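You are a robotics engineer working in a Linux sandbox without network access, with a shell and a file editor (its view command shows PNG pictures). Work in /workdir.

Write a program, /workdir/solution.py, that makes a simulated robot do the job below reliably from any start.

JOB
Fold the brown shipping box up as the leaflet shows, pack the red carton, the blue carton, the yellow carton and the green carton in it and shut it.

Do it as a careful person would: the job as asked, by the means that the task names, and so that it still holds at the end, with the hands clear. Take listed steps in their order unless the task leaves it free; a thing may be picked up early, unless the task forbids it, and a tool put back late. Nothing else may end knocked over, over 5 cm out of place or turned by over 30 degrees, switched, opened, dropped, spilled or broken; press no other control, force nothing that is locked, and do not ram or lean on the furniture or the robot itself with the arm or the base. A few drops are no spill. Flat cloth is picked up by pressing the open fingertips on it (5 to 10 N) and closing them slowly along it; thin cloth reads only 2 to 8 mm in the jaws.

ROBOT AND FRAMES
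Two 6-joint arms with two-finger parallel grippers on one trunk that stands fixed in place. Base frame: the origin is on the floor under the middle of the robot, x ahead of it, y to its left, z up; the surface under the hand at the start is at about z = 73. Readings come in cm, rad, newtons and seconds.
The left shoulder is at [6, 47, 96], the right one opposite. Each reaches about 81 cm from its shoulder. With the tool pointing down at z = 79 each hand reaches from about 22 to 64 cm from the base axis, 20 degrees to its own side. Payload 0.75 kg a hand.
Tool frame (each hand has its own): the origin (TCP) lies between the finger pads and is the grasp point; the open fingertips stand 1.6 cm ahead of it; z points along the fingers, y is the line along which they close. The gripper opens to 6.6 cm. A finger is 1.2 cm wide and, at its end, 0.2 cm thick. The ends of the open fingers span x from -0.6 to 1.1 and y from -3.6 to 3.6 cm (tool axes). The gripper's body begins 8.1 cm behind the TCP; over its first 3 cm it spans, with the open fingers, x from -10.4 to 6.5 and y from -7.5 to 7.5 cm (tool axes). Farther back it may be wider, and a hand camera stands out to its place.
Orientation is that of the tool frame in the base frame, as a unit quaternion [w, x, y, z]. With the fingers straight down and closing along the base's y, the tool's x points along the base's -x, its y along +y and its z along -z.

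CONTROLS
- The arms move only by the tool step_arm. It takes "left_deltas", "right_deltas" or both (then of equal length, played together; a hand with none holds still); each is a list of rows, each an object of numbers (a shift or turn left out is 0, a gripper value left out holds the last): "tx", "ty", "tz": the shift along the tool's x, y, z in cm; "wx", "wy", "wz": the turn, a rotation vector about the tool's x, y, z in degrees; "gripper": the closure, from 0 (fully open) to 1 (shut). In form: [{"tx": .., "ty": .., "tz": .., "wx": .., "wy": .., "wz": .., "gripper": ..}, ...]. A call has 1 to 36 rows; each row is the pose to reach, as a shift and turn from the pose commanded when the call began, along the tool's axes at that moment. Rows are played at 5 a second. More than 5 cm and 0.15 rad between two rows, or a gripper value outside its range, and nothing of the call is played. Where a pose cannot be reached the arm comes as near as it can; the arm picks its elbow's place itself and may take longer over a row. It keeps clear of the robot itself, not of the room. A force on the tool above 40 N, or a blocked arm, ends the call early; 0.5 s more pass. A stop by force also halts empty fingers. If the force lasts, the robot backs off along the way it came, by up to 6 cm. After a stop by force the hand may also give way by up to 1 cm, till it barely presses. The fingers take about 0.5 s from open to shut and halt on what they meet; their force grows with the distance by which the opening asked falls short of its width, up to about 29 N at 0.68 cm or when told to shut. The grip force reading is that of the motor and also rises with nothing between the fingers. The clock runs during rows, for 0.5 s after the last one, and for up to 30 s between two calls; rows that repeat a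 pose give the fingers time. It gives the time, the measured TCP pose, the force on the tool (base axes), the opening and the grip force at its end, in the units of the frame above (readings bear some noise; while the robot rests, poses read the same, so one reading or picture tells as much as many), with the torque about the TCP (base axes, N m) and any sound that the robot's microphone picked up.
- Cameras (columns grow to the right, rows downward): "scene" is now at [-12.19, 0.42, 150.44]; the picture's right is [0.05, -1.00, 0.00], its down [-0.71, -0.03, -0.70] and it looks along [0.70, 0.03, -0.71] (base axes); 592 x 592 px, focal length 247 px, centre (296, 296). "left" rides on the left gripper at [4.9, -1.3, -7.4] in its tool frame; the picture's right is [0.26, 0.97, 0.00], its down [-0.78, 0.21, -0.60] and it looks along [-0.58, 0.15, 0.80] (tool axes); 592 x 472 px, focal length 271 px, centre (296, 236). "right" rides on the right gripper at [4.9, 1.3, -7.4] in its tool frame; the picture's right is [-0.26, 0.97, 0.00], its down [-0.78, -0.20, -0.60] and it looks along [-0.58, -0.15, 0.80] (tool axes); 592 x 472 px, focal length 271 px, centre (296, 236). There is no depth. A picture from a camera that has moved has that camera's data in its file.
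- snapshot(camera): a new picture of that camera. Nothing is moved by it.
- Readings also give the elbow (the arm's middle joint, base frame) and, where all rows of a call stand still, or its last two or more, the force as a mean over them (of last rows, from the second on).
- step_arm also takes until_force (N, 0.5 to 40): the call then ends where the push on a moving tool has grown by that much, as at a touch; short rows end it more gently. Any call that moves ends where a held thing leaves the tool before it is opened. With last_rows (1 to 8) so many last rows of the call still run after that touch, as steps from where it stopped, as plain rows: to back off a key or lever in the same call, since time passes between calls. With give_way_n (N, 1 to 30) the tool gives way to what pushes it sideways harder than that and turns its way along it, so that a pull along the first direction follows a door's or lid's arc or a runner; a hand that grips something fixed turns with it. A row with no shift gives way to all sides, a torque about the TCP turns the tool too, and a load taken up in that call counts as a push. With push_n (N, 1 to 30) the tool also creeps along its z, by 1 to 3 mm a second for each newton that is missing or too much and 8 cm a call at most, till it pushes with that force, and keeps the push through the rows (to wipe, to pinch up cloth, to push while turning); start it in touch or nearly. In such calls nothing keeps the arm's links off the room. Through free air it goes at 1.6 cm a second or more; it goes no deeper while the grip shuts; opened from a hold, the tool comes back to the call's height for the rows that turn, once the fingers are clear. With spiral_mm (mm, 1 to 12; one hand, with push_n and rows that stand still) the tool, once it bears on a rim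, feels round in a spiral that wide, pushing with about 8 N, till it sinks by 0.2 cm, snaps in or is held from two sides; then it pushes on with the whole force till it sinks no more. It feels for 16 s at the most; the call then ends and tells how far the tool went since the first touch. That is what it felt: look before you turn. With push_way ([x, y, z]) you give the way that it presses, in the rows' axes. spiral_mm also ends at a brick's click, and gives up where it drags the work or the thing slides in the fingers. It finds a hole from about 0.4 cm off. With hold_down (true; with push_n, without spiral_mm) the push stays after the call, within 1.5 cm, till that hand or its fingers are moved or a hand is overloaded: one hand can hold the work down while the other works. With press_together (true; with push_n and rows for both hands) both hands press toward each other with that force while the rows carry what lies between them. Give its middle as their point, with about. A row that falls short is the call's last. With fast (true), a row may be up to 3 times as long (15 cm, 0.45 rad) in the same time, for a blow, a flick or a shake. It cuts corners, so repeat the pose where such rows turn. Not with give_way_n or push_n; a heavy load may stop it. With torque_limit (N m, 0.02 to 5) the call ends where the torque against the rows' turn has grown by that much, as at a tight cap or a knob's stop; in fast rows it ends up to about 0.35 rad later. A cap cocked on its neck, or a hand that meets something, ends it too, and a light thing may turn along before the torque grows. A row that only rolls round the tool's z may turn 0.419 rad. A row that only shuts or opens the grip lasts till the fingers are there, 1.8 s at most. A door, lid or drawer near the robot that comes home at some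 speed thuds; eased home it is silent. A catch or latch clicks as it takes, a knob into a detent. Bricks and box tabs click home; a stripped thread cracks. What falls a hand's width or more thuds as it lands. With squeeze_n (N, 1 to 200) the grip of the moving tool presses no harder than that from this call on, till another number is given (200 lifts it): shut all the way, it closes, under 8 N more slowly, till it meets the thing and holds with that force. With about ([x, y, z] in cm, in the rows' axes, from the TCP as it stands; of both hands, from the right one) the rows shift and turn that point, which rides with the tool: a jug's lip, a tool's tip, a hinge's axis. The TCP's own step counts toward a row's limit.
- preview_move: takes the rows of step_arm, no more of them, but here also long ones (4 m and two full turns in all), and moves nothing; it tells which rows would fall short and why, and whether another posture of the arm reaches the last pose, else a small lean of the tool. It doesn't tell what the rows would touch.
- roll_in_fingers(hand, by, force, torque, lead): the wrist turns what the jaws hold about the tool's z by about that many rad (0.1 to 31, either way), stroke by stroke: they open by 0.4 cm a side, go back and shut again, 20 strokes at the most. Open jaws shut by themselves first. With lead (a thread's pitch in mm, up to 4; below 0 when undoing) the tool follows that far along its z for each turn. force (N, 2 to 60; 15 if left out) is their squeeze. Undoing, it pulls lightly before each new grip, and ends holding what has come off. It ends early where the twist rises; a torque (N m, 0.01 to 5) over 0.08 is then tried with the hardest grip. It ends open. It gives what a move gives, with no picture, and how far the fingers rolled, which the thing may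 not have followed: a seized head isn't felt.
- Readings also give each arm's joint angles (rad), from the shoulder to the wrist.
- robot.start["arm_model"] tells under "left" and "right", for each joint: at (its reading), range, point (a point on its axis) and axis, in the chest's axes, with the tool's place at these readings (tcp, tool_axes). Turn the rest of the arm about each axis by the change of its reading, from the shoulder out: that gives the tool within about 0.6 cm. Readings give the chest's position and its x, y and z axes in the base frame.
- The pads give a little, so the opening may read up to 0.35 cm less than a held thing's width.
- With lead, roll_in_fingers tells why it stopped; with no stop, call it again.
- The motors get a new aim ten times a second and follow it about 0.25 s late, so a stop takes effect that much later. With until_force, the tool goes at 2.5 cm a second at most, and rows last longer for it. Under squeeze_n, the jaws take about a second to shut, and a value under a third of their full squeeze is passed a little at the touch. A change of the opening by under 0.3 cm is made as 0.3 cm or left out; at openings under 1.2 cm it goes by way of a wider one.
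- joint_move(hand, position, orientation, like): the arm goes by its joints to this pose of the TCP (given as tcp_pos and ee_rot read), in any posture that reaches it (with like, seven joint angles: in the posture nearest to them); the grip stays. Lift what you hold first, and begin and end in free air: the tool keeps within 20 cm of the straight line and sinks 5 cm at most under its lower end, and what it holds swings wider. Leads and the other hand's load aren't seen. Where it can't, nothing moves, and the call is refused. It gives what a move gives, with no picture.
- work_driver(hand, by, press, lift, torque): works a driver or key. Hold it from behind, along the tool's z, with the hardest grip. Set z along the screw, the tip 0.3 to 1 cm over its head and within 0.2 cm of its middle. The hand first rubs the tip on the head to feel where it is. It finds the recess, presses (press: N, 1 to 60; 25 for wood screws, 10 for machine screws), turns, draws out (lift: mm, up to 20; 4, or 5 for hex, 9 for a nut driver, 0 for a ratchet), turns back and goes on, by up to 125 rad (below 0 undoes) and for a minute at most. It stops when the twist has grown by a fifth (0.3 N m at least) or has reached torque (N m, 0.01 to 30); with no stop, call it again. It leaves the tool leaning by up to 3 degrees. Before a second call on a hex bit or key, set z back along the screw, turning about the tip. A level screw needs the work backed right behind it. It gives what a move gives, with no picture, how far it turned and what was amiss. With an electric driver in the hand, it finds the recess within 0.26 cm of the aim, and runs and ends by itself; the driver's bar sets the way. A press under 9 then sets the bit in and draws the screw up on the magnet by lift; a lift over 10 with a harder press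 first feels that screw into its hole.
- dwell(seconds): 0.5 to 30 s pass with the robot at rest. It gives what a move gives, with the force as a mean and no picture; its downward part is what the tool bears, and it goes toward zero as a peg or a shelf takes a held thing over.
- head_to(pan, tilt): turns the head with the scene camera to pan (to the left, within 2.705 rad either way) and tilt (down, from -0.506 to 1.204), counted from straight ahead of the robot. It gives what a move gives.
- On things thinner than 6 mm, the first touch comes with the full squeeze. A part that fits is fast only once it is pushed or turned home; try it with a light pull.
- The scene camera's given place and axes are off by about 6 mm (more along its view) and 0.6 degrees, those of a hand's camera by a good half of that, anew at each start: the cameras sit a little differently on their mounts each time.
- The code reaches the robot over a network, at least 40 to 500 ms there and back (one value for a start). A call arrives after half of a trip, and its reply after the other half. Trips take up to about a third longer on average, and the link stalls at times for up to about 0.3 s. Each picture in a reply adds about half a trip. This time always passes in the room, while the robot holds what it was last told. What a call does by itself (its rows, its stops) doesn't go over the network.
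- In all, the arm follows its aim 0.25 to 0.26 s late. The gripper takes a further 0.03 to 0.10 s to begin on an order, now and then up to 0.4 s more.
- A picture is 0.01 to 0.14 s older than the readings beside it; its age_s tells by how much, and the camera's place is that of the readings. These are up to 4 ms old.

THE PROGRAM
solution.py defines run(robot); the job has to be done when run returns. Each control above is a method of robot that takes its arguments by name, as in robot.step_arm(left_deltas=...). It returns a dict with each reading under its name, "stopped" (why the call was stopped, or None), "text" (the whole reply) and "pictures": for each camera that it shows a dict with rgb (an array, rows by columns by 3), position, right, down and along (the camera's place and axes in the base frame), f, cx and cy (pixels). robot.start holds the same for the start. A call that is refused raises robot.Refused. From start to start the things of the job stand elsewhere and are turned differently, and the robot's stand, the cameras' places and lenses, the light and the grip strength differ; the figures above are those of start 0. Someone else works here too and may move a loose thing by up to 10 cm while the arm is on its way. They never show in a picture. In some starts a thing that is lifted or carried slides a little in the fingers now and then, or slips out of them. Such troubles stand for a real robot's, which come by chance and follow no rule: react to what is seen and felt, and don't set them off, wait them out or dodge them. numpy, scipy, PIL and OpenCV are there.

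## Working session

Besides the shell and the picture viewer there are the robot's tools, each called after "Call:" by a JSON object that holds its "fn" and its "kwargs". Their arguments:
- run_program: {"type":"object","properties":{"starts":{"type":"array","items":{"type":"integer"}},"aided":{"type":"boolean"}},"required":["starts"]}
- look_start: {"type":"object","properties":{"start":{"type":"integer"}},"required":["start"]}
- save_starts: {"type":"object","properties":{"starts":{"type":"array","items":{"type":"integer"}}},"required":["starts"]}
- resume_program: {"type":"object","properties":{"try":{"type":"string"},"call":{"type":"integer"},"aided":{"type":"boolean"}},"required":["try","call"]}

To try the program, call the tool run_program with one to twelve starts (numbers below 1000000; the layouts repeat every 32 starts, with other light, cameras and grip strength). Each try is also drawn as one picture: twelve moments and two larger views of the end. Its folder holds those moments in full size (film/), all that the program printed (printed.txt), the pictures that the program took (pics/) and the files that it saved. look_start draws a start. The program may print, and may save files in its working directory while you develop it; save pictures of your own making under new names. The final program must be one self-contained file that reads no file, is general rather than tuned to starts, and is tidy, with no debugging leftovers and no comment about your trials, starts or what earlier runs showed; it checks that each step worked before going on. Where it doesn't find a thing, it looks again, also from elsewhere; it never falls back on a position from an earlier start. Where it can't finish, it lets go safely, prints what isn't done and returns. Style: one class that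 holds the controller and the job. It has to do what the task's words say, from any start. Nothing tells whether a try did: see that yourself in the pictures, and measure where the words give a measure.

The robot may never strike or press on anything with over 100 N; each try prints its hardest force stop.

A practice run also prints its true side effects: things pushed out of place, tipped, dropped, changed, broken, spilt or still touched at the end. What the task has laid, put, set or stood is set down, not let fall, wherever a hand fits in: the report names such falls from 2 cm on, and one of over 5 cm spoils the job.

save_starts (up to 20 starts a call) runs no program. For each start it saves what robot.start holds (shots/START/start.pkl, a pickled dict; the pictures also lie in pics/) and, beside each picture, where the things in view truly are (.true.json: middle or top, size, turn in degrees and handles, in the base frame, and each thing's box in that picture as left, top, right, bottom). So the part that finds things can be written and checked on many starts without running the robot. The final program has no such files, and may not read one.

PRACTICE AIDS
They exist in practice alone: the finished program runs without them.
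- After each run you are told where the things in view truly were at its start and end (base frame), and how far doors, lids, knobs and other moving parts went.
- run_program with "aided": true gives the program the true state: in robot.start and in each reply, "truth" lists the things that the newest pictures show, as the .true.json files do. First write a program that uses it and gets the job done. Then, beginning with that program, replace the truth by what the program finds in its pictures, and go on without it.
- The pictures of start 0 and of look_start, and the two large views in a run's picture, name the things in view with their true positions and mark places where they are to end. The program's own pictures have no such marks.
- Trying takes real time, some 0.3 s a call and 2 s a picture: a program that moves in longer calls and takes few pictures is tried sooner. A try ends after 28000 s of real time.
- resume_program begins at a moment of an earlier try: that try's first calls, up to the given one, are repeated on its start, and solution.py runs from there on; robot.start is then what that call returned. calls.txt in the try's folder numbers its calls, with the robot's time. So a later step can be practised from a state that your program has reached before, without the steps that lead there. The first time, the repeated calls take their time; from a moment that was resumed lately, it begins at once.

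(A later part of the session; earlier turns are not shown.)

Call:
{"fn": "run_program", "kwargs": {"starts": [0], "aided": true}}

```text
start 0: the program ran to its end; ended at 20 s after 16 calls; force stops 0; side effects: none; picture: runs/003_start0/film.png
truly, at the start (base frame, cm): brown shipping box middle [43.1, 3.1, 73.1], turned 161.0 degrees; red carton middle [51.0, 33.5, 74.2], turned -124.0 degrees; brown shipping box inside top [43.1, 3.0, 73.3], turned 161.0 degrees; blue carton middle [40.9, 43.4, 74.2], turned 110.0 degrees; yellow carton middle [37.6, -35.3, 73.9], turned 110.0 degrees; green carton middle [61.9, -40.6, 74.1], turned -74.0 degrees; brown shipping box lid middle [36.3, -16.4, 73.1], turned to 0.0 degrees (shut 90.0, open 0.0); brown shipping box back wall middle [39.6, -6.9, 73.1], turned to -0.0 degrees (shut 90.0, open 0.0); brown shipping box left lid wing middle [46.6, -20.3, 73.1], turned to 0.0 degrees (shut 90.0, open 0.0); brown shipping box right front ear middle [35.3, 17.2, 73.1], turned to -0.0 degrees (shut 90.0, open 0.0); brown shipping box lid flap middle [33.1, -25.4, 73.1], turned to 0.0 degrees (shut 90.0, open 0.0); brown shipping box left back ear middle [51.0, -10.8, 73.1], turned to 0.0 degrees (shut 90.0, open 0.0); brown shipping box right lid wing middle [25.8, -13.0, 73.1], turned to 0.0 degrees (shut 90.0, open 0.0); brown shipping box wall top middle [47.5, 15.7, 73.1], turned to -0.0 degrees (shut 90.0, open 0.0); brown shipping box front wall middle [46.6, 13.1, 73.1], turned to -0.0 degrees (shut 90.0, open 0.0); brown shipping box inner wall middle [48.4, 18.2, 73.1], turned to -0.0 degrees (shut 90.0, open 0.0)
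truly, at the end (base frame, cm): brown shipping box middle [43.1, 3.1, 73.1], turned 161.0 degrees; red carton middle [51.0, 33.5, 74.2], turned -124.0 degrees; brown shipping box inside top [43.1, 3.0, 73.3], turned 161.0 degrees; blue carton middle [40.9, 43.4, 74.2], turned 110.0 degrees; yellow carton middle [37.6, -35.3, 73.9], turned 110.0 degrees; green carton middle [61.9, -40.6, 74.1], turned -74.0 degrees; brown shipping box lid flap middle [33.1, -25.4, 73.1], turned to 0.0 degrees (shut 90.0, open 0.0); brown shipping box lid middle [36.3, -16.4, 73.1], turned to 0.0 degrees (shut 90.0, open 0.0); brown shipping box right lid wing middle [25.8, -13.0, 73.1], turned to 0.0 degrees (shut 90.0, open 0.0); brown shipping box left lid wing middle [46.6, -20.3, 73.1], turned to 0.0 degrees (shut 90.0, open 0.0); brown shipping box back wall middle [39.6, -6.9, 73.1], turned to -0.0 degrees (shut 90.0, open 0.0); brown shipping box right front ear middle [35.3, 17.2, 73.1], turned to -0.0 degrees (shut 90.0, open 0.0); brown shipping box inner wall middle [48.4, 18.2, 73.1], turned to -0.0 degrees (shut 90.0, open 0.0); brown shipping box right back ear middle [28.3, -2.8, 73.1], turned to 0.0 degrees (shut 90.0, open 0.0); brown shipping box wall top middle [47.5, 15.7, 73.1], turned to -0.0 degrees (shut 90.0, open 0.0); brown shipping box left back ear middle [51.0, -10.8, 73.1], turned to 0.0 degrees (shut 90.0, open 0.0)
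truly, parts that move: brown shipping box lid turns from 90 (shut) to 0 (open) degrees: 0 at the start, 0 to 0 on the way, 0 at the end; brown shipping box back wall turns from 90 (shut) to 0 (open) degrees: -0 at the start, -0 to -0 on the way, -0 at the end; brown shipping box left lid wing turns from 90 (shut) to 0 (open) degrees: 0 at the start, 0 to 0 on the way, 0 at the end; brown shipping box right front ear turns from 90 (shut) to 0 (open) degrees: -0 at the start, -0 to -0 on the way, -0 at the end; brown shipping box lid flap turns from 90 (shut) to 0 (open) degrees: 0 at the start, 0 to 0 on the way, 0 at the end; brown shipping box left back ear turns from 90 (shut) to 0 (open) degrees: 0 at the start, 0 to 0 on the way, 0 at the end; brown shipping box right lid wing turns from 90 (shut) to 0 (open) degrees: 0 at the start, 0 to 0 on the way, 0 at the end; brown shipping box wall top turns from 90 (shut) to 0 (open) degrees: -0 at the start, -0 to -0 on the way, -0 at the end
 0.3]
right_ft_torque: [0.08, -0.16, -0.05]
right_gripper_width: 6.59
right_finger_force: 0.0
right_joint angles: [0.77, 1.042, 0.0, 0.291, 0.424, 2.147, 0.941]
right_elbow: [26.81, -26.91, 105.99]
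right hand out of reach, approached as far as the arm can: row 4 (row 4: joint 5 at its end (1 is at the shoulder); short by 1.4 cm and 0.0 rad)
right joints allow a turn about the tool's z of: [2.094, -4.014]
chest position: [0.01, -0.0, 96.0]
chest axes: [[1.0, 0.0, 0.0], [0.0, 1.0, 0.0], [0.0, 0.0, 1.0]]
head pan, tilt: [0.049, 0.791]
['stopped', 'text', 'time', 'left_tcp_pos', 'left_ee_rot', 'left_contact_force', 'left_ft_torque', 'left_gripper_width', 'left_finger_force', 'left_joint angles', 'left_elbow', 'right_tcp_pos', 'right_ee_rot', 'right_contact_force', 'right_ft_torque', 'right_gripper_width', 'right_finger_force', 'right_joint angles', 'right_elbow', 'right hand out of reach, approached as far as the arm can', "right joints allow a turn about the tool's z of", 'chest position', 'chest axes', 'head pan, tilt', 'truth', 'pictures'] []
taken ['stopped', 'text', 'taken', 'truth', 'pictures']
time: 18.6
left_tcp_pos: [40.11, 29.92, 104.36]
left_ee_rot: [-0.005, -0.003, 1.0, 0.001]
left_contact_force: [3.0, -1.1, 0.1]
left_ft_torque: [0.01, -0.06, 0.02]
left_gripper_width: 6.59
left_finger_force: 0.2
left_joint angles: [0.463, 0.082, 0.0, 1.525, 0.003, 1.545, 0.466]
left_elbow: [13.49, 43.3, 125.42]
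right_tcp_pos: [30.05, -29.27, 94.66]
right_ee_rot: [-0.266, -0.001, 0.964, 0.0]
right_contact_force: [6.4, 2.6, 0.1]
right_ft_torque: [0.01, 0.12, -0.01]
right_gripper_width: 0.0
right_finger_force: 22.8
right_joint angles: [0.478, 0.185, 0.0, 1.819, 0.237, 1.625, 0.429]
right_elbow: [16.1, -41.79, 124.4]
right joints allow a turn about the tool's z of: [2.618, -3.491]
chest position: [0.01, -0.0, 96.0]
chest axes: [[1.0, 0.0, 0.0], [0.0, 1.0, 0.0], [0.0, 0.0, 1.0]]
head pan, tilt: [0.049, 0.791]
['stopped', 'text', 'time', 'left_tcp_pos', 'left_ee_rot', 'left_contact_force', 'left_ft_torque', 'left_gripper_width', 'left_finger_force', 'left_joint angles', 'left_elbow', 'right_tcp_pos', 'right_ee_rot', 'right_contact_force', 'right_ft_torque', 'right_gripper_width', 'right_finger_force', 'right_joint angles', 'right_elbow', "right joints allow a turn about the tool's z of", 'chest position', 'chest axes', 'head pan, tilt', 'truth', 'pictures'] []
taken ['stopped', 'text', 'taken', 'truth', 'pictures']
taken ['stopped', 'text', 'taken', 'truth', 'pictures']
```

```bash
cd /workdir; ls -R runs/003_start0; cat runs/003_start0/calls.txt; head -60 runs/003_start0/printed.txt | cut -c1-1500
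```

```text
runs/003_start0:
calls.txt
film
film.png
pics
printed.txt
solution.py

runs/003_start0/film:
00_0s.png
01_0s.png
02_6s.png
03_6s.png
04_13s.png
05_13s.png
06_19s.png
07_19s.png
08_19s.png
09_19s.png
10_20s.png
11_20s.png

runs/003_start0/pics:
000_left.json
000_left.png
000_right.json
000_right.png
000_scene.json
000_scene.png
003_right.json
003_right.png
006_right.json
006_right.png
008_right.json
008_right.png
010_right.json
010_right.png
013_right.json
013_right.png
015_right.json
015_right.png
018_right.json
018_right.png
019_scene.json
019_scene.png
1 1.7 s step_arm
2 3.9 s step_arm
3 4.2 s snapshot
4 5.8 s step_arm
5 6.1 s snapshot
6 7.7 s step_arm
7 8.0 s snapshot
8 9.8 s step_arm
9 10.1 s snapshot
10 13.3 s step_arm
11 13.6 s snapshot
12 15.4 s step_arm
13 15.7 s snapshot
14 18.6 s step_arm
15 18.9 s snapshot
16 19.4 s snapshot
['stopped', 'text', 'time', 'left_tcp_pos', 'left_ee_rot', 'left_contact_force', 'left_ft_torque', 'left_gripper_width', 'left_finger_force', 'left_joint angles', 'left_elbow', 'right_tcp_pos', 'right_ee_rot', 'right_contact_force', 'right_ft_torque', 'right_gripper_width', 'right_finger_force', 'right_joint angles', 'right_elbow', 'chest position', 'chest axes', 'head pan, tilt', 'truth', 'pictures', 'arm_model']
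[{'name': 'brown shipping box', 'centre': [43.1, 3.1, 73.1], 'size': [19.3, 16.3, 0.3], 'yaw': 161.0, 'tilt': 0, 'foot_top_z': [73.0, 73.3]}, {'name': 'red carton', 'centre': [51.0, 33.5, 74.2], 'size': [4.4, 4.4, 2.4], 'yaw': -124.0, 'tilt': 0, 'foot_top_z': [73.0, 75.4]}, {'name': 'brown shipping box inside', 'top': [43.1, 3.0, 73.3], 'size': [16.6, 12.6], 'yaw': 161.0}, {'name': 'blue carton', 'centre': [40.9, 43.4, 74.2], 'size': [5.6, 3.8, 2.4], 'yaw': 110.0, 'tilt': 0, 'foot_top_z': [73.0, 75.4]}, {'name': 'yellow carton', 'centre': [37.6, -35.3, 73.9], 'size': [6.0, 3.4, 1.8], 'yaw': 110.0, 'tilt': 0, 'foot_top_z': [73.0, 74.8]}, {'name': 'green carton', 'centre': [61.9, -40.6, 74.1], 'size': [7.8, 2.8, 2.2], 'yaw': -74.0, 'tilt': 0, 'foot_top_z': [73.0, 75.2]}, {'name': 'brown shipping box lid', 'centre': [36.3, -16.4, 73.1], 'moves': 'turns', 'axis': [-0.94, 0.33, 0.0], 'pivot': [38.8, -9.1, 73.1], 'now': 0.0, 'shut_open': [90.0, 0.0]}, {'name': 'brown shipping box back wall', 'centre': [39.6, -6.9, 73.1], 'moves': 'turns', 'axis': [-0.94, 0.33, 0.0], 'pivot': [40.4, -4.6, 73.1], 'now': -0.0, 'shut_open': [90.0, 0.0]}, {'name': 'brown shipping box left lid wing', 'centre': [46.6, -20.3, 73.1], 'handles': [[47.6, -21.8, 73.1]], 'moves': 'turns', 'axis': [-0.33, -0.94, 0.0], 'pivot': [45.0, -19.4, 73.1], 'now': 0.0, 'shut_open': [90.0, 0.0]}, {'name': 'brown shipping box right front ear', 'centre': [35.3, 17.2, 73.1], 'handles': [[36.4, 19.2, 73.1]], 'moves': 'turns', 
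['Refused', 'start']
time: 1.7
left_tcp_pos: [40.3, 29.73, 104.23]
left_ee_rot: [-0.004, -0.002, 1.0, 0.001]
left_contact_force: [6.0, -2.3, 1.5]
left_ft_torque: [-0.01, -0.11, -0.01]
left_gripper_width: 6.59
left_finger_force: 0.2
left_joint angles: [0.464, 0.089, 0.0, 1.52, 0.003, 1.541, 0.468]
left_elbow: [13.68, 43.11, 125.39]
right_tcp_pos: [38.96, -15.15, 96.6]
right_ee_rot: [-0.003, 0.0, 1.0, -0.005]
right_contact_force: [0.7, 0.1, 0.5]
right_ft_torque: [-0.07, 0.03, 0.0]
right_gripper_width: 6.59
right_finger_force: 0.1
right_joint angles: [0.77, 0.375, 0.0, 1.368, -0.002, 1.412, 0.768]
right_elbow: [17.91, -35.5, 121.71]
left joints allow a turn about the tool's z of: [3.491, -2.443]
chest position: [0.01, -0.0, 96.0]
chest axes: [[1.0, 0.0, 0.0], [0.0, 1.0, 0.0], [0.0, 0.0, 1.0]]
head pan, tilt: [0.049, 0.791]
['stopped', 'text', 'time', 'left_tcp_pos', 'left_ee_rot', 'left_contact_force', 'left_ft_torque', 'left_gripper_width', 'left_finger_force', 'left_joint angles', 'left_elbow', 'right_tcp_pos', 'right_ee_rot', 'right_contact_force', 'right_ft_torque', 'right_gripper_width', 'right_finger_force', 'right_joint angles', 'right_elbow', "left joints allow a turn about the tool's z of", 'chest position', 'chest axes', 'head pan, tilt', 'truth', 'pictures'] []
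time: 3.9
left_tcp_pos: [40.25, 29.84, 104.23]
left_ee_rot: [-0.005, -0.002, 1.0, 0.001]
left_contact_force: [4.9, -2.3, 0.7]
left_ft_torque: [0.01, -0.11, 0.01]
left_gripper_width: 6.59
left_finger_force: 0.0
left_joint angles: [0.463, 0.087, 0.0, 1.522, 0.003, 1.543, 0.466]
left_elbow: [13.71, 43.2, 125.41]
right_tcp_pos: [57.79, -8.1, 92.07]
right_ee_rot: [0.336, 0.002, 0.942, -0.001]
right_contact_force: [-6.9, -6.5, 0.3]
right_ft_torque: [-0.07, 0.1, -0.1]
right_gripper_width: 6.59
right_finger_force: 0.0
right_joint angles: [0.782, 0.799, 0.0, 0.941, -0.574, 0.963, 1.014]
right_elbow: [24.19, -28.89, 112.61]
right joints allow a turn about the tool's z of: [1.92, -4.014]
chest position: [0.01, -0.0, 96.0]
chest axes: [[1.0, 0.0, 0.0], [0.0, 1.0, 0.0], [0.0, 0.0, 1.0]]
head pan, tilt: [0.049, 0.791]
['stopped', 'text', 'time', 'left_tcp_pos', 'left_ee_rot', 'left_contact_force', 'left_ft_torque', 'left_gripper_width', 'left_finger_force', 'left_joint angles', 'left_elbow', 'right_tcp_pos', 'right_ee_rot', 'right_contact_force', 'right_ft_torque', 'right_gripper_width', 'right_finger_force', 'right_joint angles', 'right_elbow', "right joints allow a turn about the tool's z of", 'chest position', 'chest axes', 'head pan, tilt', 'truth', 'pictures'] []
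taken ['stopped', 'text', 'taken', 'truth', 'pictures']
time: 5.8
left_tcp_pos: [40.22, 29.86, 104.23]
left_ee_rot: [-0.005, -0.002, 1.0, 0.001]
left_contact_force: [5.0, -2.5, 0.0]
left_ft_torque: [-0.01, -0.12, 0.03]
left_gripper_width: 6.59
left_finger_force: 0.1
left_joint angles: [0.463, 0.087, 0.0, 1.524, 0.003, 1.543, 0.466]
left_elbow: [13.61, 43.19, 125.4]
right_tcp_pos: [63.87, -7.79, 88.08]
right_ee_rot: [0.34, 0.0, 0.94, 0.001]
right_contact_force: [-8.7, -8.1, -0.4]
```

View /workdir/runs/003_start0/film.png

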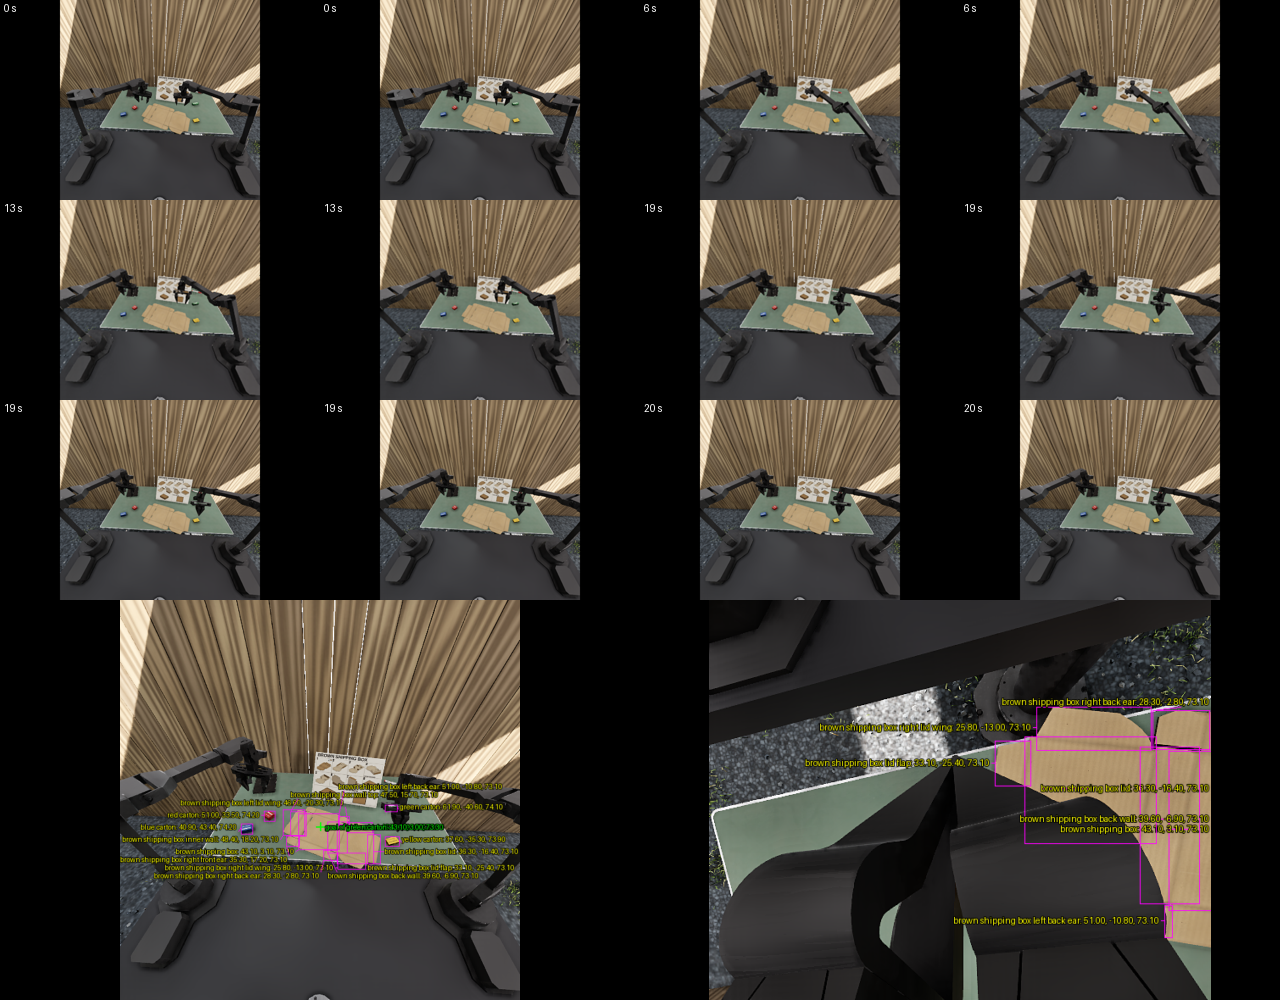

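```bash
cd /workdir; cat > mont.py <<'E'
import sys
from PIL import Image, ImageDraw
def mont(files,out,cols=2,scale=1.0,rot=0,crop=None):
    ims=[Image.open(f).convert('RGB') for f in files]
    if crop: ims=[i.crop(crop) for i in ims]
    ims=[i.rotate(rot).resize((int(i.width*scale),int(i.height*scale)),Image.LANCZOS) for i in ims]
    w=max(i.width for i in ims);h=max(i.height for i in ims)
    W=Image.new('RGB',(cols*w,((len(ims)-1)//cols+1)*h))
    for k,i in enumerate(ims):
        ImageDraw.Draw(i).text((3,3),files[k].split('/')[-1],fill=(255,255,0))
        W.paste(i,(k%cols*w,k//cols*h))
    W.save(out)
E
python3 -c "
from mont import *
d='runs/003_start0/pics/'
mont([d+f'{n:03d}_right.png' for n in (3,6,8,10)],'pics/a.png',2,1.6,180)
mont([d+f'{n:03d}_right.png' for n in (13,15,18)],'pics/b.png',2,1.5,180)
"
```

```text
(no output)
```

View /workdir/pics/a.png

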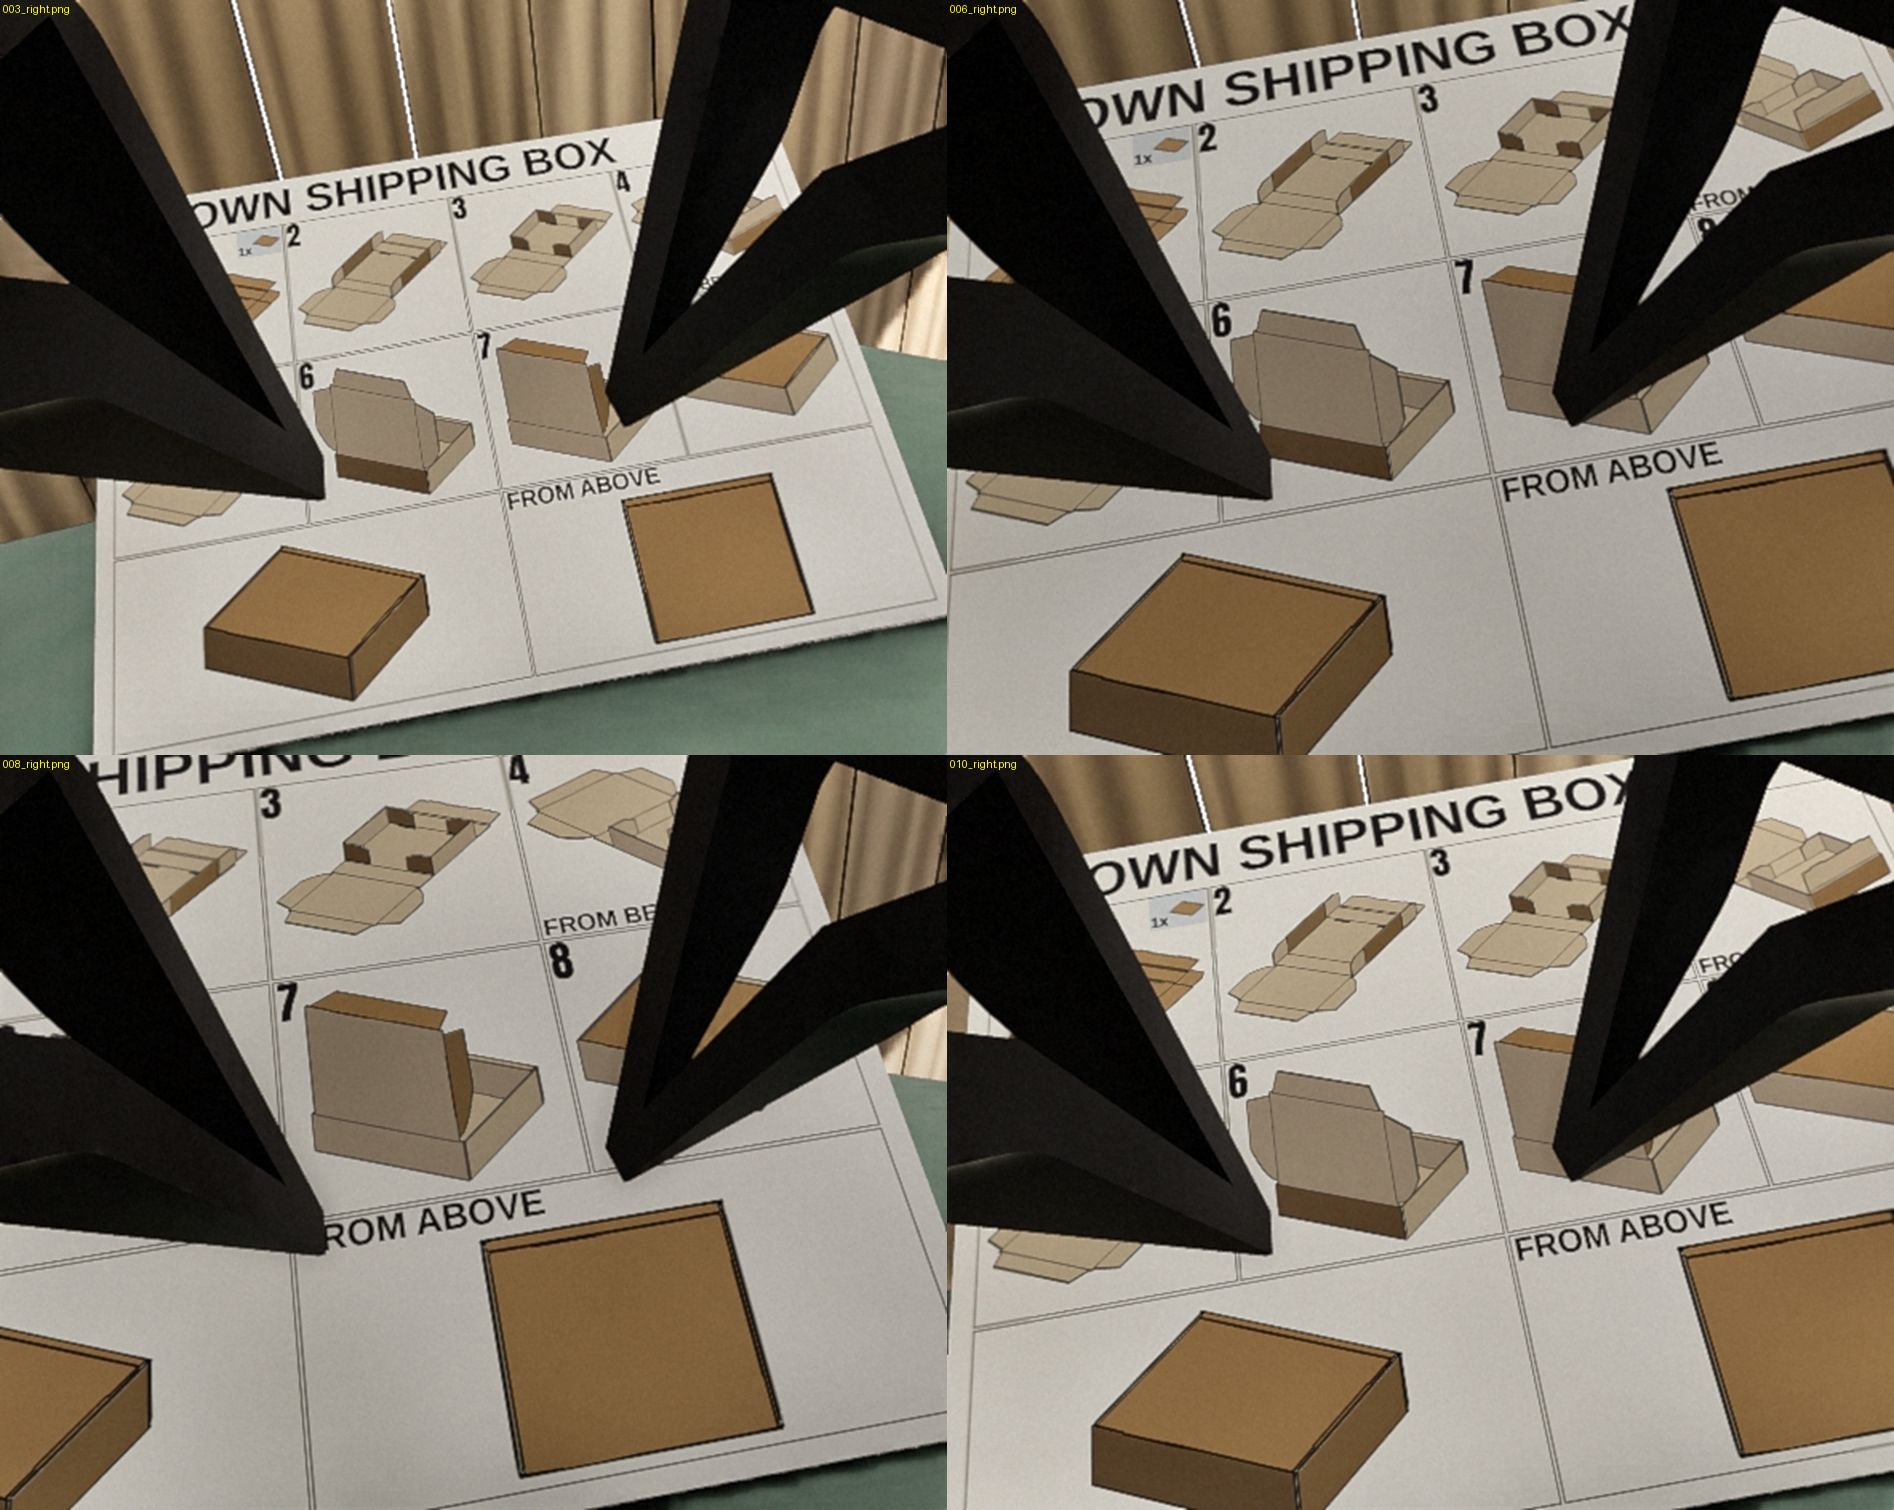

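View /workdir/pics/b.png

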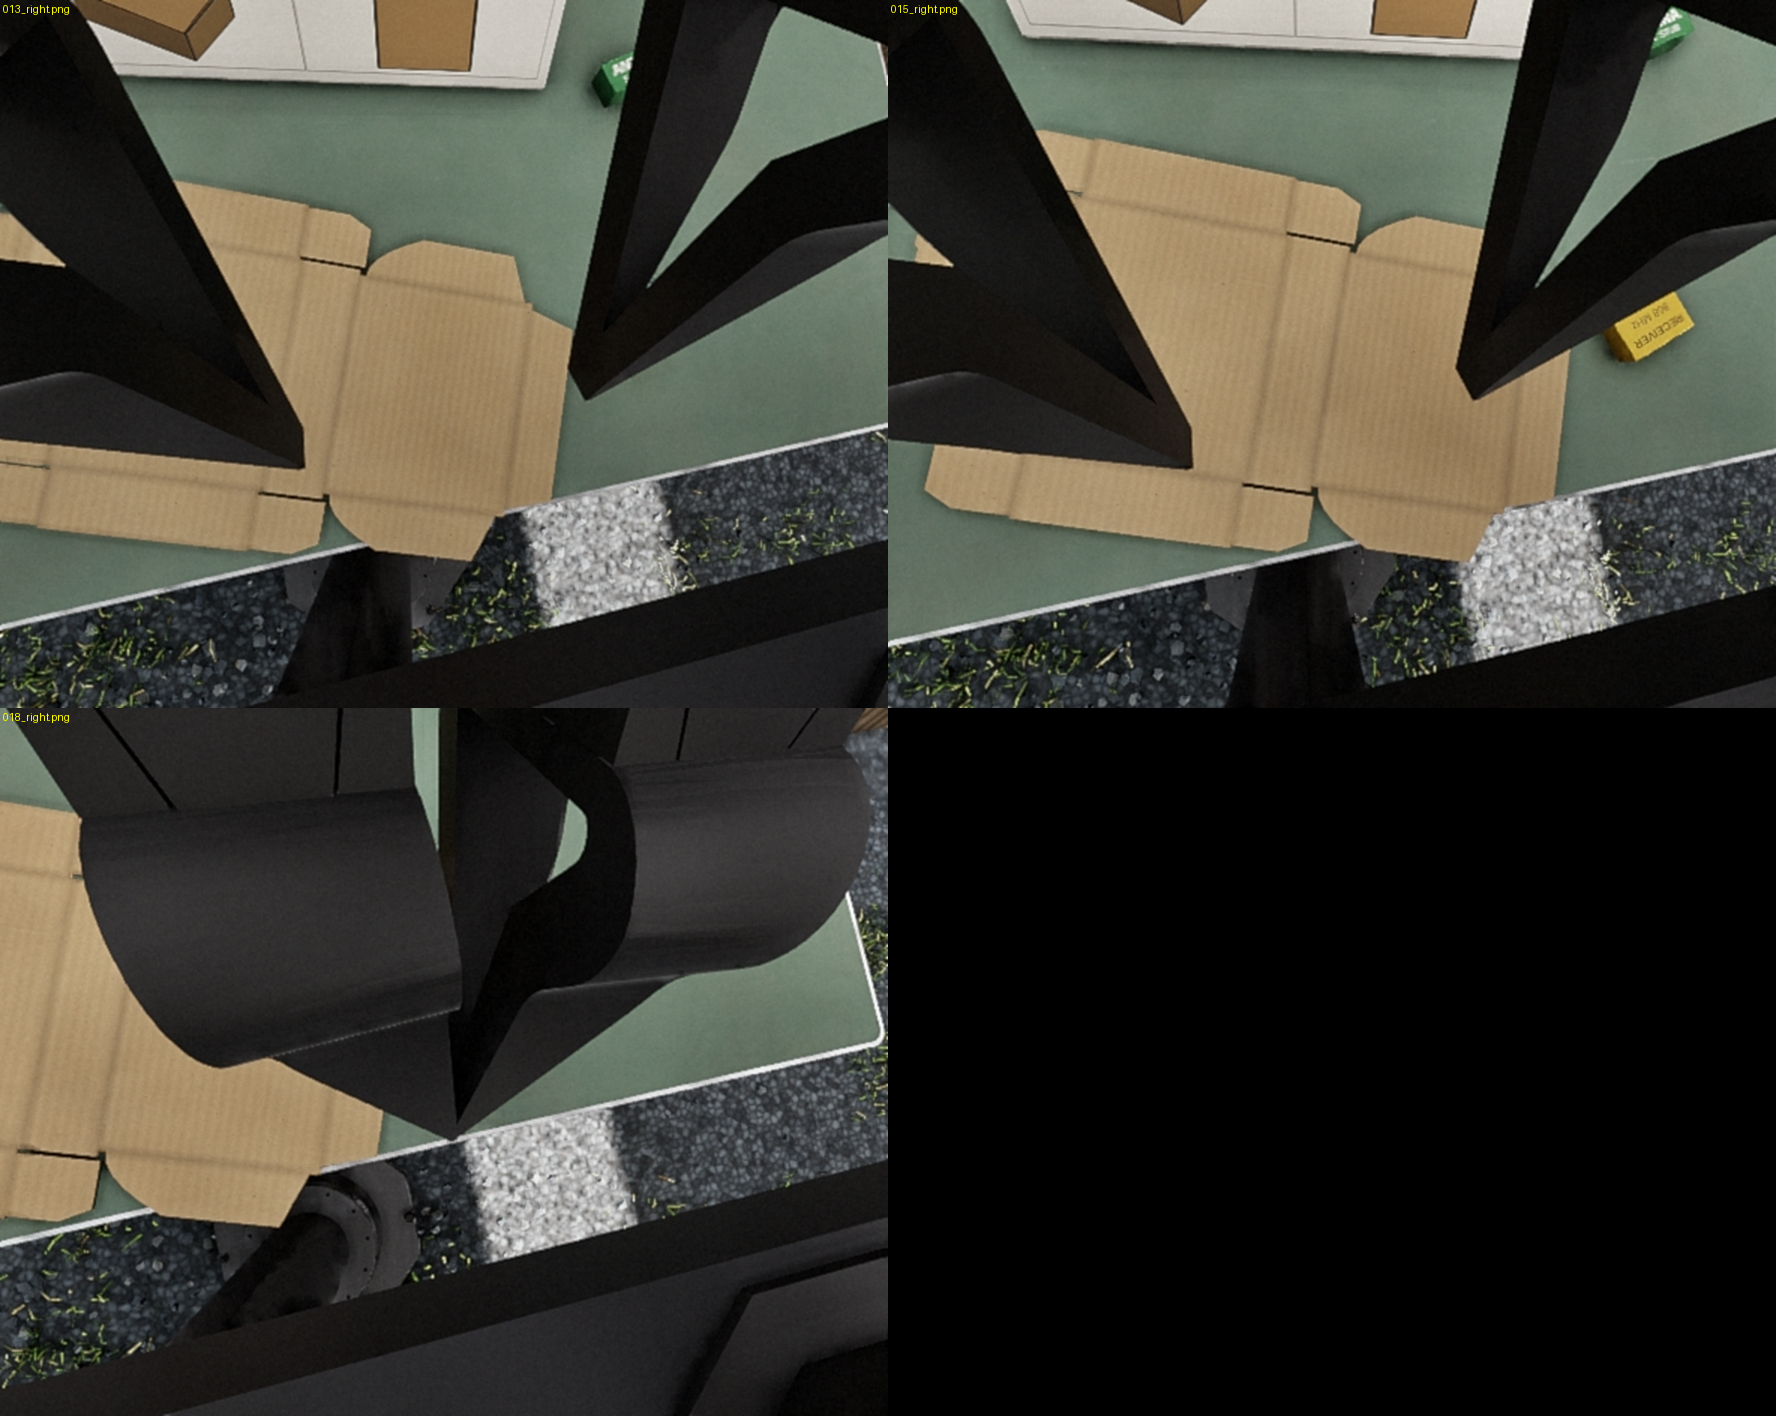

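```bash
cd /workdir; cat > geo.py <<'E'
import json,numpy as np,collections
D=collections.defaultdict(list)
for s in range(32):
    T={}
    for c in ['left','right','scene']:
        for t in json.load(open(f'shots/{s}/pics/000_{c}.true.json'))['things']:
            T[t['name']]=t
    b=T['brown shipping box']; c=np.array(b['centre']); a=np.radians(b['yaw'])
    ns=[n for n in ('brown shipping box lid flap','brown shipping box lid','brown shipping box inner wall') if n in T]
    d=np.array(T[ns[0]]['centre'])-c
    if 'inner' in ns[0]: d=-d
    a=np.arctan2(d[1],d[0])-np.pi/2
    R=np.array([[np.cos(a),-np.sin(a),0],[np.sin(a),np.cos(a),0],[0,0,1]])
    for n,t in T.items():
        if 'pivot' in t:
            for k in('centre','pivot'): D[n,k].append(R.T@(np.array(t[k])-c))
            D[n,'axis'].append(R.T@np.array(t['axis']))
            if 'handles' in t: D[n,'h'].append(R.T@(np.array(t['handles'][0])-c))
            D[n,'so'].append(t['shut_open'])
    print(s,b['yaw'],np.degrees(a).round(1),b['foot_top_z'],end='; ')
print()
for k in sorted(D): print(k,len(D[k]),np.mean(D[k],0).round(2),np.std(D[k],0).round(2))
import pickle
for s in range(32):
    d=pickle.load(open(f'shots/{s}/start.pkl','rb'))
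    p=d['pictures']
    print(s,p['scene']['position'],p['scene']['f'],p['scene']['rgb'].shape,p['left']['f'],p['right']['f'],d['chest position'],d['head pan, tilt'],d['left_tcp_pos'],d['arm_model']['left']['point'][1],d['left_gripper_width'])
E
python3 geo.py
```

```text
0 161.0 -199.3 [73.0, 73.3]; 1 -175.0 -175.3 [73.0, 73.3]; 2 175.0 -185.5 [73.0, 73.3]; 3 146.0 -213.9 [73.0, 73.3]; 4 162.0 -197.9 [73.0, 73.3]; 5 150.0 -210.0 [73.0, 73.3]; 6 141.0 -219.0 [73.0, 73.3]; 7 27.0 27.2 [73.0, 73.3]; 8 -15.0 -14.6 [73.0, 73.3]; 9 164.0 -196.2 [73.0, 73.3]; 10 146.0 -214.2 [73.0, 73.3]; 11 -163.0 -163.3 [73.0, 73.3]; 12 -15.0 -14.8 [73.0, 73.3]; 13 149.0 -210.9 [73.0, 73.3]; 14 -164.0 -164.3 [73.0, 73.3]; 15 180.0 -180.4 [73.0, 73.3]; 16 170.0 -190.3 [73.0, 73.3]; 17 -162.0 -162.1 [73.0, 73.3]; 18 -173.0 -173.2 [73.0, 73.3]; 19 177.0 -183.0 [73.0, 73.3]; 20 151.0 -209.1 [73.0, 73.3]; 21 165.0 -195.1 [73.0, 73.3]; 22 -178.0 -177.5 [73.0, 73.3]; 23 167.0 -193.2 [73.0, 73.3]; 24 168.0 -191.8 [73.0, 73.3]; 25 -167.0 -166.6 [73.0, 73.3]; 26 163.0 -197.5 [73.0, 73.3]; 27 -173.0 -172.8 [73.0, 73.3]; 28 173.0 -186.8 [73.0, 73.3]; 29 -154.0 -153.9 [73.0, 73.3]; 30 -165.0 -164.4 [73.0, 73.3]; 31 -167.0 -167.0 [73.0, 73.3]; 
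('brown shipping box back wall', 'axis') 31 [ 1. -0.  0.] [0. 0. 0.]
('brown shipping box back wall', 'centre') 31 [-1.000e-02  1.058e+01  0.000e+00] [0.04 0.04 0.  ]
('brown shipping box back wall', 'pivot') 31 [0.01 8.15 0.  ] [0.04 0.04 0.  ]
('brown shipping box back wall', 'so') 31 [90.  0.] [0. 0.]
('brown shipping box front wall', 'axis') 28 [-1.  0.  0.] [0. 0. 0.]
('brown shipping box front wall', 'centre') 28 [-1.000e-02 -1.057e+01  0.000e+00] [0.05 0.03 0.  ]
('brown shipping box front wall', 'pivot') 28 [ 0.01 -8.16  0.  ] [0.05 0.04 0.  ]
('brown shipping box front wall', 'so') 28 [90.  0.] [0. 0.]
('brown shipping box inner wall', 'axis') 28 [-1.  0.  0.] [0. 0. 0.]
('brown shipping box inner wall', 'centre') 28 [ 1.000e-02 -1.601e+01  0.000e+00] [0.05 0.03 0.  ]
('brown shipping box inner wall', 'h') 28 [ 1.000e-02 -1.756e+01  0.000e+00] [0.06 0.03 0.  ]
('brown shipping box inner wall', 'pivot') 28 [  0.   -13.64   0.  ] [0.07 0.04 0.  ]
('brown shipping box inner wall', 'so') 28 [90.  0.] [0. 0.]
('brown shipping box left back ear', 'axis') 13 [1. 0. 0.] [0. 0. 0.]
('brown shipping box left back ear', 'centre') 13 [-12.04  10.5    0.  ] [0.04 0.03 0.  ]
('brown shipping box left back ear', 'h') 13 [-11.09  12.56   0.  ] [0.03 0.04 0.  ]
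('brown shipping box left back ear', 'pivot') 13 [-12.13   7.8    0.  ] [0.05 0.03 0.  ]
('brown shipping box left back ear', 'so') 13 [90.  0.] [0. 0.]
('brown shipping box left front ear', 'axis') 14 [-1.  0.  0.] [0. 0. 0.]
('brown shipping box left front ear', 'centre') 14 [-12.06 -10.73   0.  ] [0.05 0.06 0.  ]
('brown shipping box left front ear', 'h') 14 [-11.1 -13.    0. ] [0.06 0.04 0.  ]
('brown shipping box left front ear', 'pivot') 14 [-12.14  -7.82   0.  ] [0.05 0.04 0.  ]
('brown shipping box left front ear', 'so') 14 [90.  0.] [0. 0.]
('brown shipping box left lid wing', 'axis') 20 [-0.  1.  0.] [0. 0. 0.]
('brown shipping box left lid wing', 'centre') 20 [-11.05  20.93   0.  ] [0.04 0.04 0.  ]
('brown shipping box left lid wing', 'h') 20 [-12.41  22.03   0.  ] [0.04 0.03 0.  ]
('brown shipping box left lid wing', 'pivot') 20 [-9.2  20.63  0.  ] [0.05 0.04 0.  ]
('brown shipping box left lid wing', 'so') 20 [90.  0.] [0. 0.]
('brown shipping box left side', 'axis') 11 [0. 1. 0.] [0. 0. 0.]
('brown shipping box left side', 'centre') 11 [-1.208e+01  1.000e-02  0.000e+00] [0.04 0.02 0.  ]
('brown shipping box left side', 'pivot') 11 [-9.65  0.    0.  ] [0.04 0.05 0.  ]
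('brown shipping box left side', 'so') 11 [90.  0.] [0. 0.]
('brown shipping box lid', 'axis') 27 [ 1. -0.  0.] [0. 0. 0.]
('brown shipping box lid', 'centre') 27 [-1.000e-02  2.062e+01  0.000e+00] [0.03 0.04 0.  ]
('brown shipping box lid', 'pivot') 27 [ 0.   12.96  0.  ] [0.03 0.03 0.  ]
('brown shipping box lid', 'so') 27 [90.  0.] [0. 0.]
('brown shipping box lid flap', 'axis') 24 [1. 0. 0.] [0. 0. 0.]
('brown shipping box lid flap', 'centre') 24 [ 0.   30.22  0.  ] [0.   0.03 0.  ]
('brown shipping box lid flap', 'h') 24 [-1.000e-02  3.145e+01  0.000e+00] [0.04 0.04 0.  ]
('brown shipping box lid flap', 'pivot') 24 [-0.   28.25  0.  ] [0.03 0.04 0.  ]
('brown shipping box lid flap', 'so') 24 [90.  0.] [0. 0.]
('brown shipping box right back ear', 'axis') 23 [ 1. -0.  0.] [0. 0. 0.]
('brown shipping box right back ear', 'centre') 23 [12.04 10.52  0.  ] [0.05 0.04 0.  ]
('brown shipping box right back ear', 'h') 23 [11.63 12.57  0.  ] [0.04 0.04 0.  ]
('brown shipping box right back ear', 'pivot') 23 [12.1   7.82  0.  ] [0.04 0.04 0.  ]
('brown shipping box right back ear', 'so') 23 [90.  0.] [0. 0.]
('brown shipping box right front ear', 'axis') 24 [-1.  0.  0.] [0. 0. 0.]
('brown shipping box right front ear', 'centre') 24 [ 12.06 -10.74   0.  ] [0.05 0.04 0.  ]
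('brown shipping box right front ear', 'h') 24 [ 11.63 -13.02   0.  ] [0.05 0.05 0.  ]
('brown shipping box right front ear', 'pivot') 24 [12.13 -7.82  0.  ] [0.06 0.04 0.  ]
('brown shipping box right front ear', 'so') 24 [90.  0.] [0. 0.]
('brown shipping box right lid wing', 'axis') 26 [-0. -1.  0.] [0. 0. 0.]
('brown shipping box right lid wing', 'centre') 26 [11.04 20.93  0.  ] [0.05 0.04 0.  ]
('brown shipping box right lid wing', 'h') 26 [12.4  22.04  0.  ] [0.05 0.03 0.  ]
('brown shipping box right lid wing', 'pivot') 26 [ 9.2  20.63  0.  ] [0.05 0.03 0.  ]
('brown shipping box right lid wing', 'so') 26 [90.  0.] [0. 0.]
('brown shipping box right side', 'axis') 22 [-0. -1.  0.] [0. 0. 0.]
('brown shipping box right side', 'centre') 22 [12.06 -0.02  0.  ] [0.05 0.04 0.  ]
('brown shipping box right side', 'pivot') 22 [ 9.65 -0.01  0.  ] [0.03 0.03 0.  ]
('brown shipping box right side', 'so') 22 [90.  0.] [0. 0.]
('brown shipping box wall top', 'axis') 29 [-1.  0.  0.] [0. 0. 0.]
('brown shipping box wall top', 'centre') 29 [  0.   -13.32   0.  ] [0.06 0.03 0.  ]
('brown shipping box wall top', 'pivot') 29 [-1.000e-02 -1.295e+01  0.000e+00] [0.06 0.04 0.  ]
('brown shipping box wall top', 'so') 29 [90.  0.] [0. 0.]
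0 [-12.19   0.42 150.44] 247.1 (592, 592, 3) 270.8 270.8 [0.01, -0.0, 96.0] [0.049, 0.791] [37.93, 17.62, 98.83] [6.0, 47.0, 0.0] 6.59
1 [-12.62   0.86 149.84] 243.9 (592, 592, 3) 270.8 270.8 [0.0, -0.02, 95.99] [0.106, 0.864] [38.08, 27.55, 106.52] [6.0, 47.0, 0.0] 6.6
2 [-11.84  -0.75 151.13] 240.7 (592, 592, 3) 270.8 270.8 [-0.01, 0.0, 95.99] [-0.084, 0.712] [38.95, 15.1, 96.71] [6.0, 47.0, 0.0] 6.6
3 [-12.62   1.26 149.91] 223.9 (592, 592, 3) 270.8 270.8 [-0.01, -0.01, 95.99] [0.155, 0.855] [37.3, 18.75, 96.92] [6.0, 47.0, 0.0] 6.6
4 [-12.89   1.49 149.59] 290.7 (592, 592, 3) 270.8 270.8 [-0.0, -0.0, 96.02] [0.19, 0.894] [35.06, 22.86, 103.91] [6.0, 47.0, 0.0] 6.59
5 [-13.42   0.74 148.82] 225.7 (592, 592, 3) 270.8 270.8 [-0.02, 0.01, 96.0] [0.101, 0.995] [36.59, 28.1, 102.01] [6.0, 47.0, 0.0] 6.6
6 [-12.43   1.94 150.41] 287.6 (592, 592, 3) 270.8 270.8 [-0.0, -0.0, 95.99] [0.23, 0.794] [35.84, 21.58, 102.73] [6.0, 47.0, 0.0] 6.6
7 [-12.    -0.26 150.76] 257.0 (592, 592, 3) 270.8 270.8 [0.01, -0.0, 96.0] [-0.03, 0.754] [33.54, 11.39, 104.4] [6.0, 47.0, 0.0] 6.59
8 [-1.1950e+01  3.0000e-02  1.5086e+02] 247.9 (592, 592, 3) 270.8 270.8 [-0.0, 0.02, 96.0] [0.003, 0.742] [39.72, 12.98, 97.13] [6.0, 47.0, 0.0] 6.6
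9 [-13.5    0.39 148.71] 260.6 (592, 592, 3) 270.8 270.8 [-0.01, 0.02, 95.98] [0.054, 1.011] [37.71, 27.03, 104.13] [6.0, 47.0, 0.0] 6.6
10 [-12.27   1.64 150.55] 287.5 (592, 592, 3) 270.8 270.8 [0.0, 0.01, 95.97] [0.192, 0.778] [40.07, 32.36, 100.98] [6.0, 47.0, 0.0] 6.6
11 [-1.2560e+01 -1.4000e-01  1.4985e+02] 300.5 (592, 592, 3) 270.8 270.8 [-0.01, 0.01, 96.02] [-0.016, 0.862] [35.15, 22.78, 104.64] [6.0, 47.0, 0.0] 6.6
12 [-13.49   0.86 148.76] 269.8 (592, 592, 3) 270.8 270.8 [-0.0, 0.01, 96.0] [0.12, 1.004] [39.62, 35.92, 99.32] [6.0, 47.0, 0.0] 6.6
13 [-1.2470e+01 -6.0000e-02  1.4999e+02] 232.3 (592, 592, 3) 270.8 270.8 [0.0, -0.0, 96.02] [-0.007, 0.845] [27.02, 10.66, 106.06] [6.0, 47.0, 0.0] 6.6
14 [-12.39  -0.55 150.14] 265.3 (592, 592, 3) 270.8 270.8 [0.0, -0.01, 96.0] [-0.066, 0.827] [33.31, 12.07, 101.41] [6.0, 47.0, 0.0] 6.6
15 [-13.93  -0.87 148.31] 267.1 (592, 592, 3) 270.8 270.8 [-0.01, 0.02, 96.0] [-0.127, 1.066] [40.29, 11.07, 96.53] [6.0, 47.0, 0.0] 6.61
16 [-13.92  -0.91 148.33] 275.1 (592, 592, 3) 270.8 270.8 [-0.0, -0.0, 95.99] [-0.133, 1.063] [33.84, 10.25, 97.49] [6.0, 47.0, 0.0] 6.6
17 [-13.96   0.22 148.24] 259.9 (592, 592, 3) 270.8 270.8 [0.01, 0.01, 95.99] [0.033, 1.077] [36.1, 21.2, 104.31] [6.0, 47.0, 0.0] 6.59
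18 [-1.3270e+01 -3.0000e-02  1.4895e+02] 256.3 (592, 592, 3) 270.8 270.8 [0.0, 0.0, 96.0] [-0.003, 0.977] [32.47, 14.2, 102.17] [6.0, 47.0, 0.0] 6.61
19 [-12.74   0.52 149.62] 261.7 (592, 592, 3) 270.8 270.8 [0.02, -0.01, 96.01] [0.066, 0.89] [33.23, 12.34, 103.44] [6.0, 47.0, 0.0] 6.61
20 [-12.55  -0.76 149.92] 238.3 (592, 592, 3) 270.8 270.8 [-0.0, -0.0, 96.01] [-0.093, 0.853] [36.57, 20.34, 96.91] [6.0, 47.0, 0.0] 6.6
21 [-1.4040e+01 -8.0000e-02  1.4817e+02] 223.6 (592, 592, 3) 270.8 270.8 [-0.0, 0.01, 96.01] [-0.01, 1.087] [34.05, 9.75, 101.53] [6.0, 47.0, 0.0] 6.6
22 [-12.16   0.19 150.48] 264.8 (592, 592, 3) 270.8 270.8 [-0.01, -0.01, 95.99] [0.023, 0.787] [39.57, 22.9, 102.43] [6.0, 47.0, 0.0] 6.59
23 [-12.41   0.5  150.1 ] 246.7 (592, 592, 3) 270.8 270.8 [0.01, -0.0, 95.99] [0.059, 0.831] [33.9, 29.12, 100.04] [6.0, 47.0, 0.0] 6.59
24 [-14.21   0.78 148.05] 298.3 (592, 592, 3) 270.8 270.8 [-0.03, 0.01, 95.99] [0.12, 1.107] [31.26, 16.74, 105.46] [6.0, 47.0, 0.0] 6.6
25 [-13.61  -0.44 148.59] 241.0 (592, 592, 3) 270.8 270.8 [0.01, -0.02, 95.99] [-0.063, 1.026] [28.43, 5.73, 104.08] [6.0, 47.0, 0.0] 6.6
26 [-13.68   0.83 148.56] 305.8 (592, 592, 3) 270.8 270.8 [-0.01, 0.01, 96.0] [0.119, 1.031] [45.99, 29.05, 99.33] [6.0, 47.0, 0.0] 6.61
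27 [-12.26  -0.48 150.35] 251.8 (592, 592, 3) 270.8 270.8 [-0.0, -0.0, 96.0] [-0.058, 0.803] [32.34, 14.48, 102.37] [6.0, 47.0, 0.0] 6.6
28 [-13.03   0.65 148.96] 267.7 (592, 592, 3) 270.8 270.8 [0.01, -0.0, 96.0] [0.084, 0.955] [37.28, 26.14, 105.7] [6.0, 47.0, 0.0] 6.6
29 [-14.09   0.68 148.15] 223.8 (592, 592, 3) 270.8 270.8 [-0.01, 0.01, 95.98] [0.103, 1.091] [39.47, 34.71, 99.45] [6.0, 47.0, 0.0] 6.6
30 [-13.07  -0.33 149.19] 252.6 (592, 592, 3) 270.8 270.8 [-0.01, -0.0, 96.0] [-0.044, 0.946] [33.74, 10.78, 98.85] [6.0, 47.0, 0.0] 6.59
31 [-1.2490e+01  3.0000e-02  1.4996e+02] 296.6 (592, 592, 3) 270.8 270.8 [0.0, 0.0, 96.01] [0.003, 0.848] [33.31, 12.07, 99.06] [6.0, 47.0, 0.0] 6.6
```

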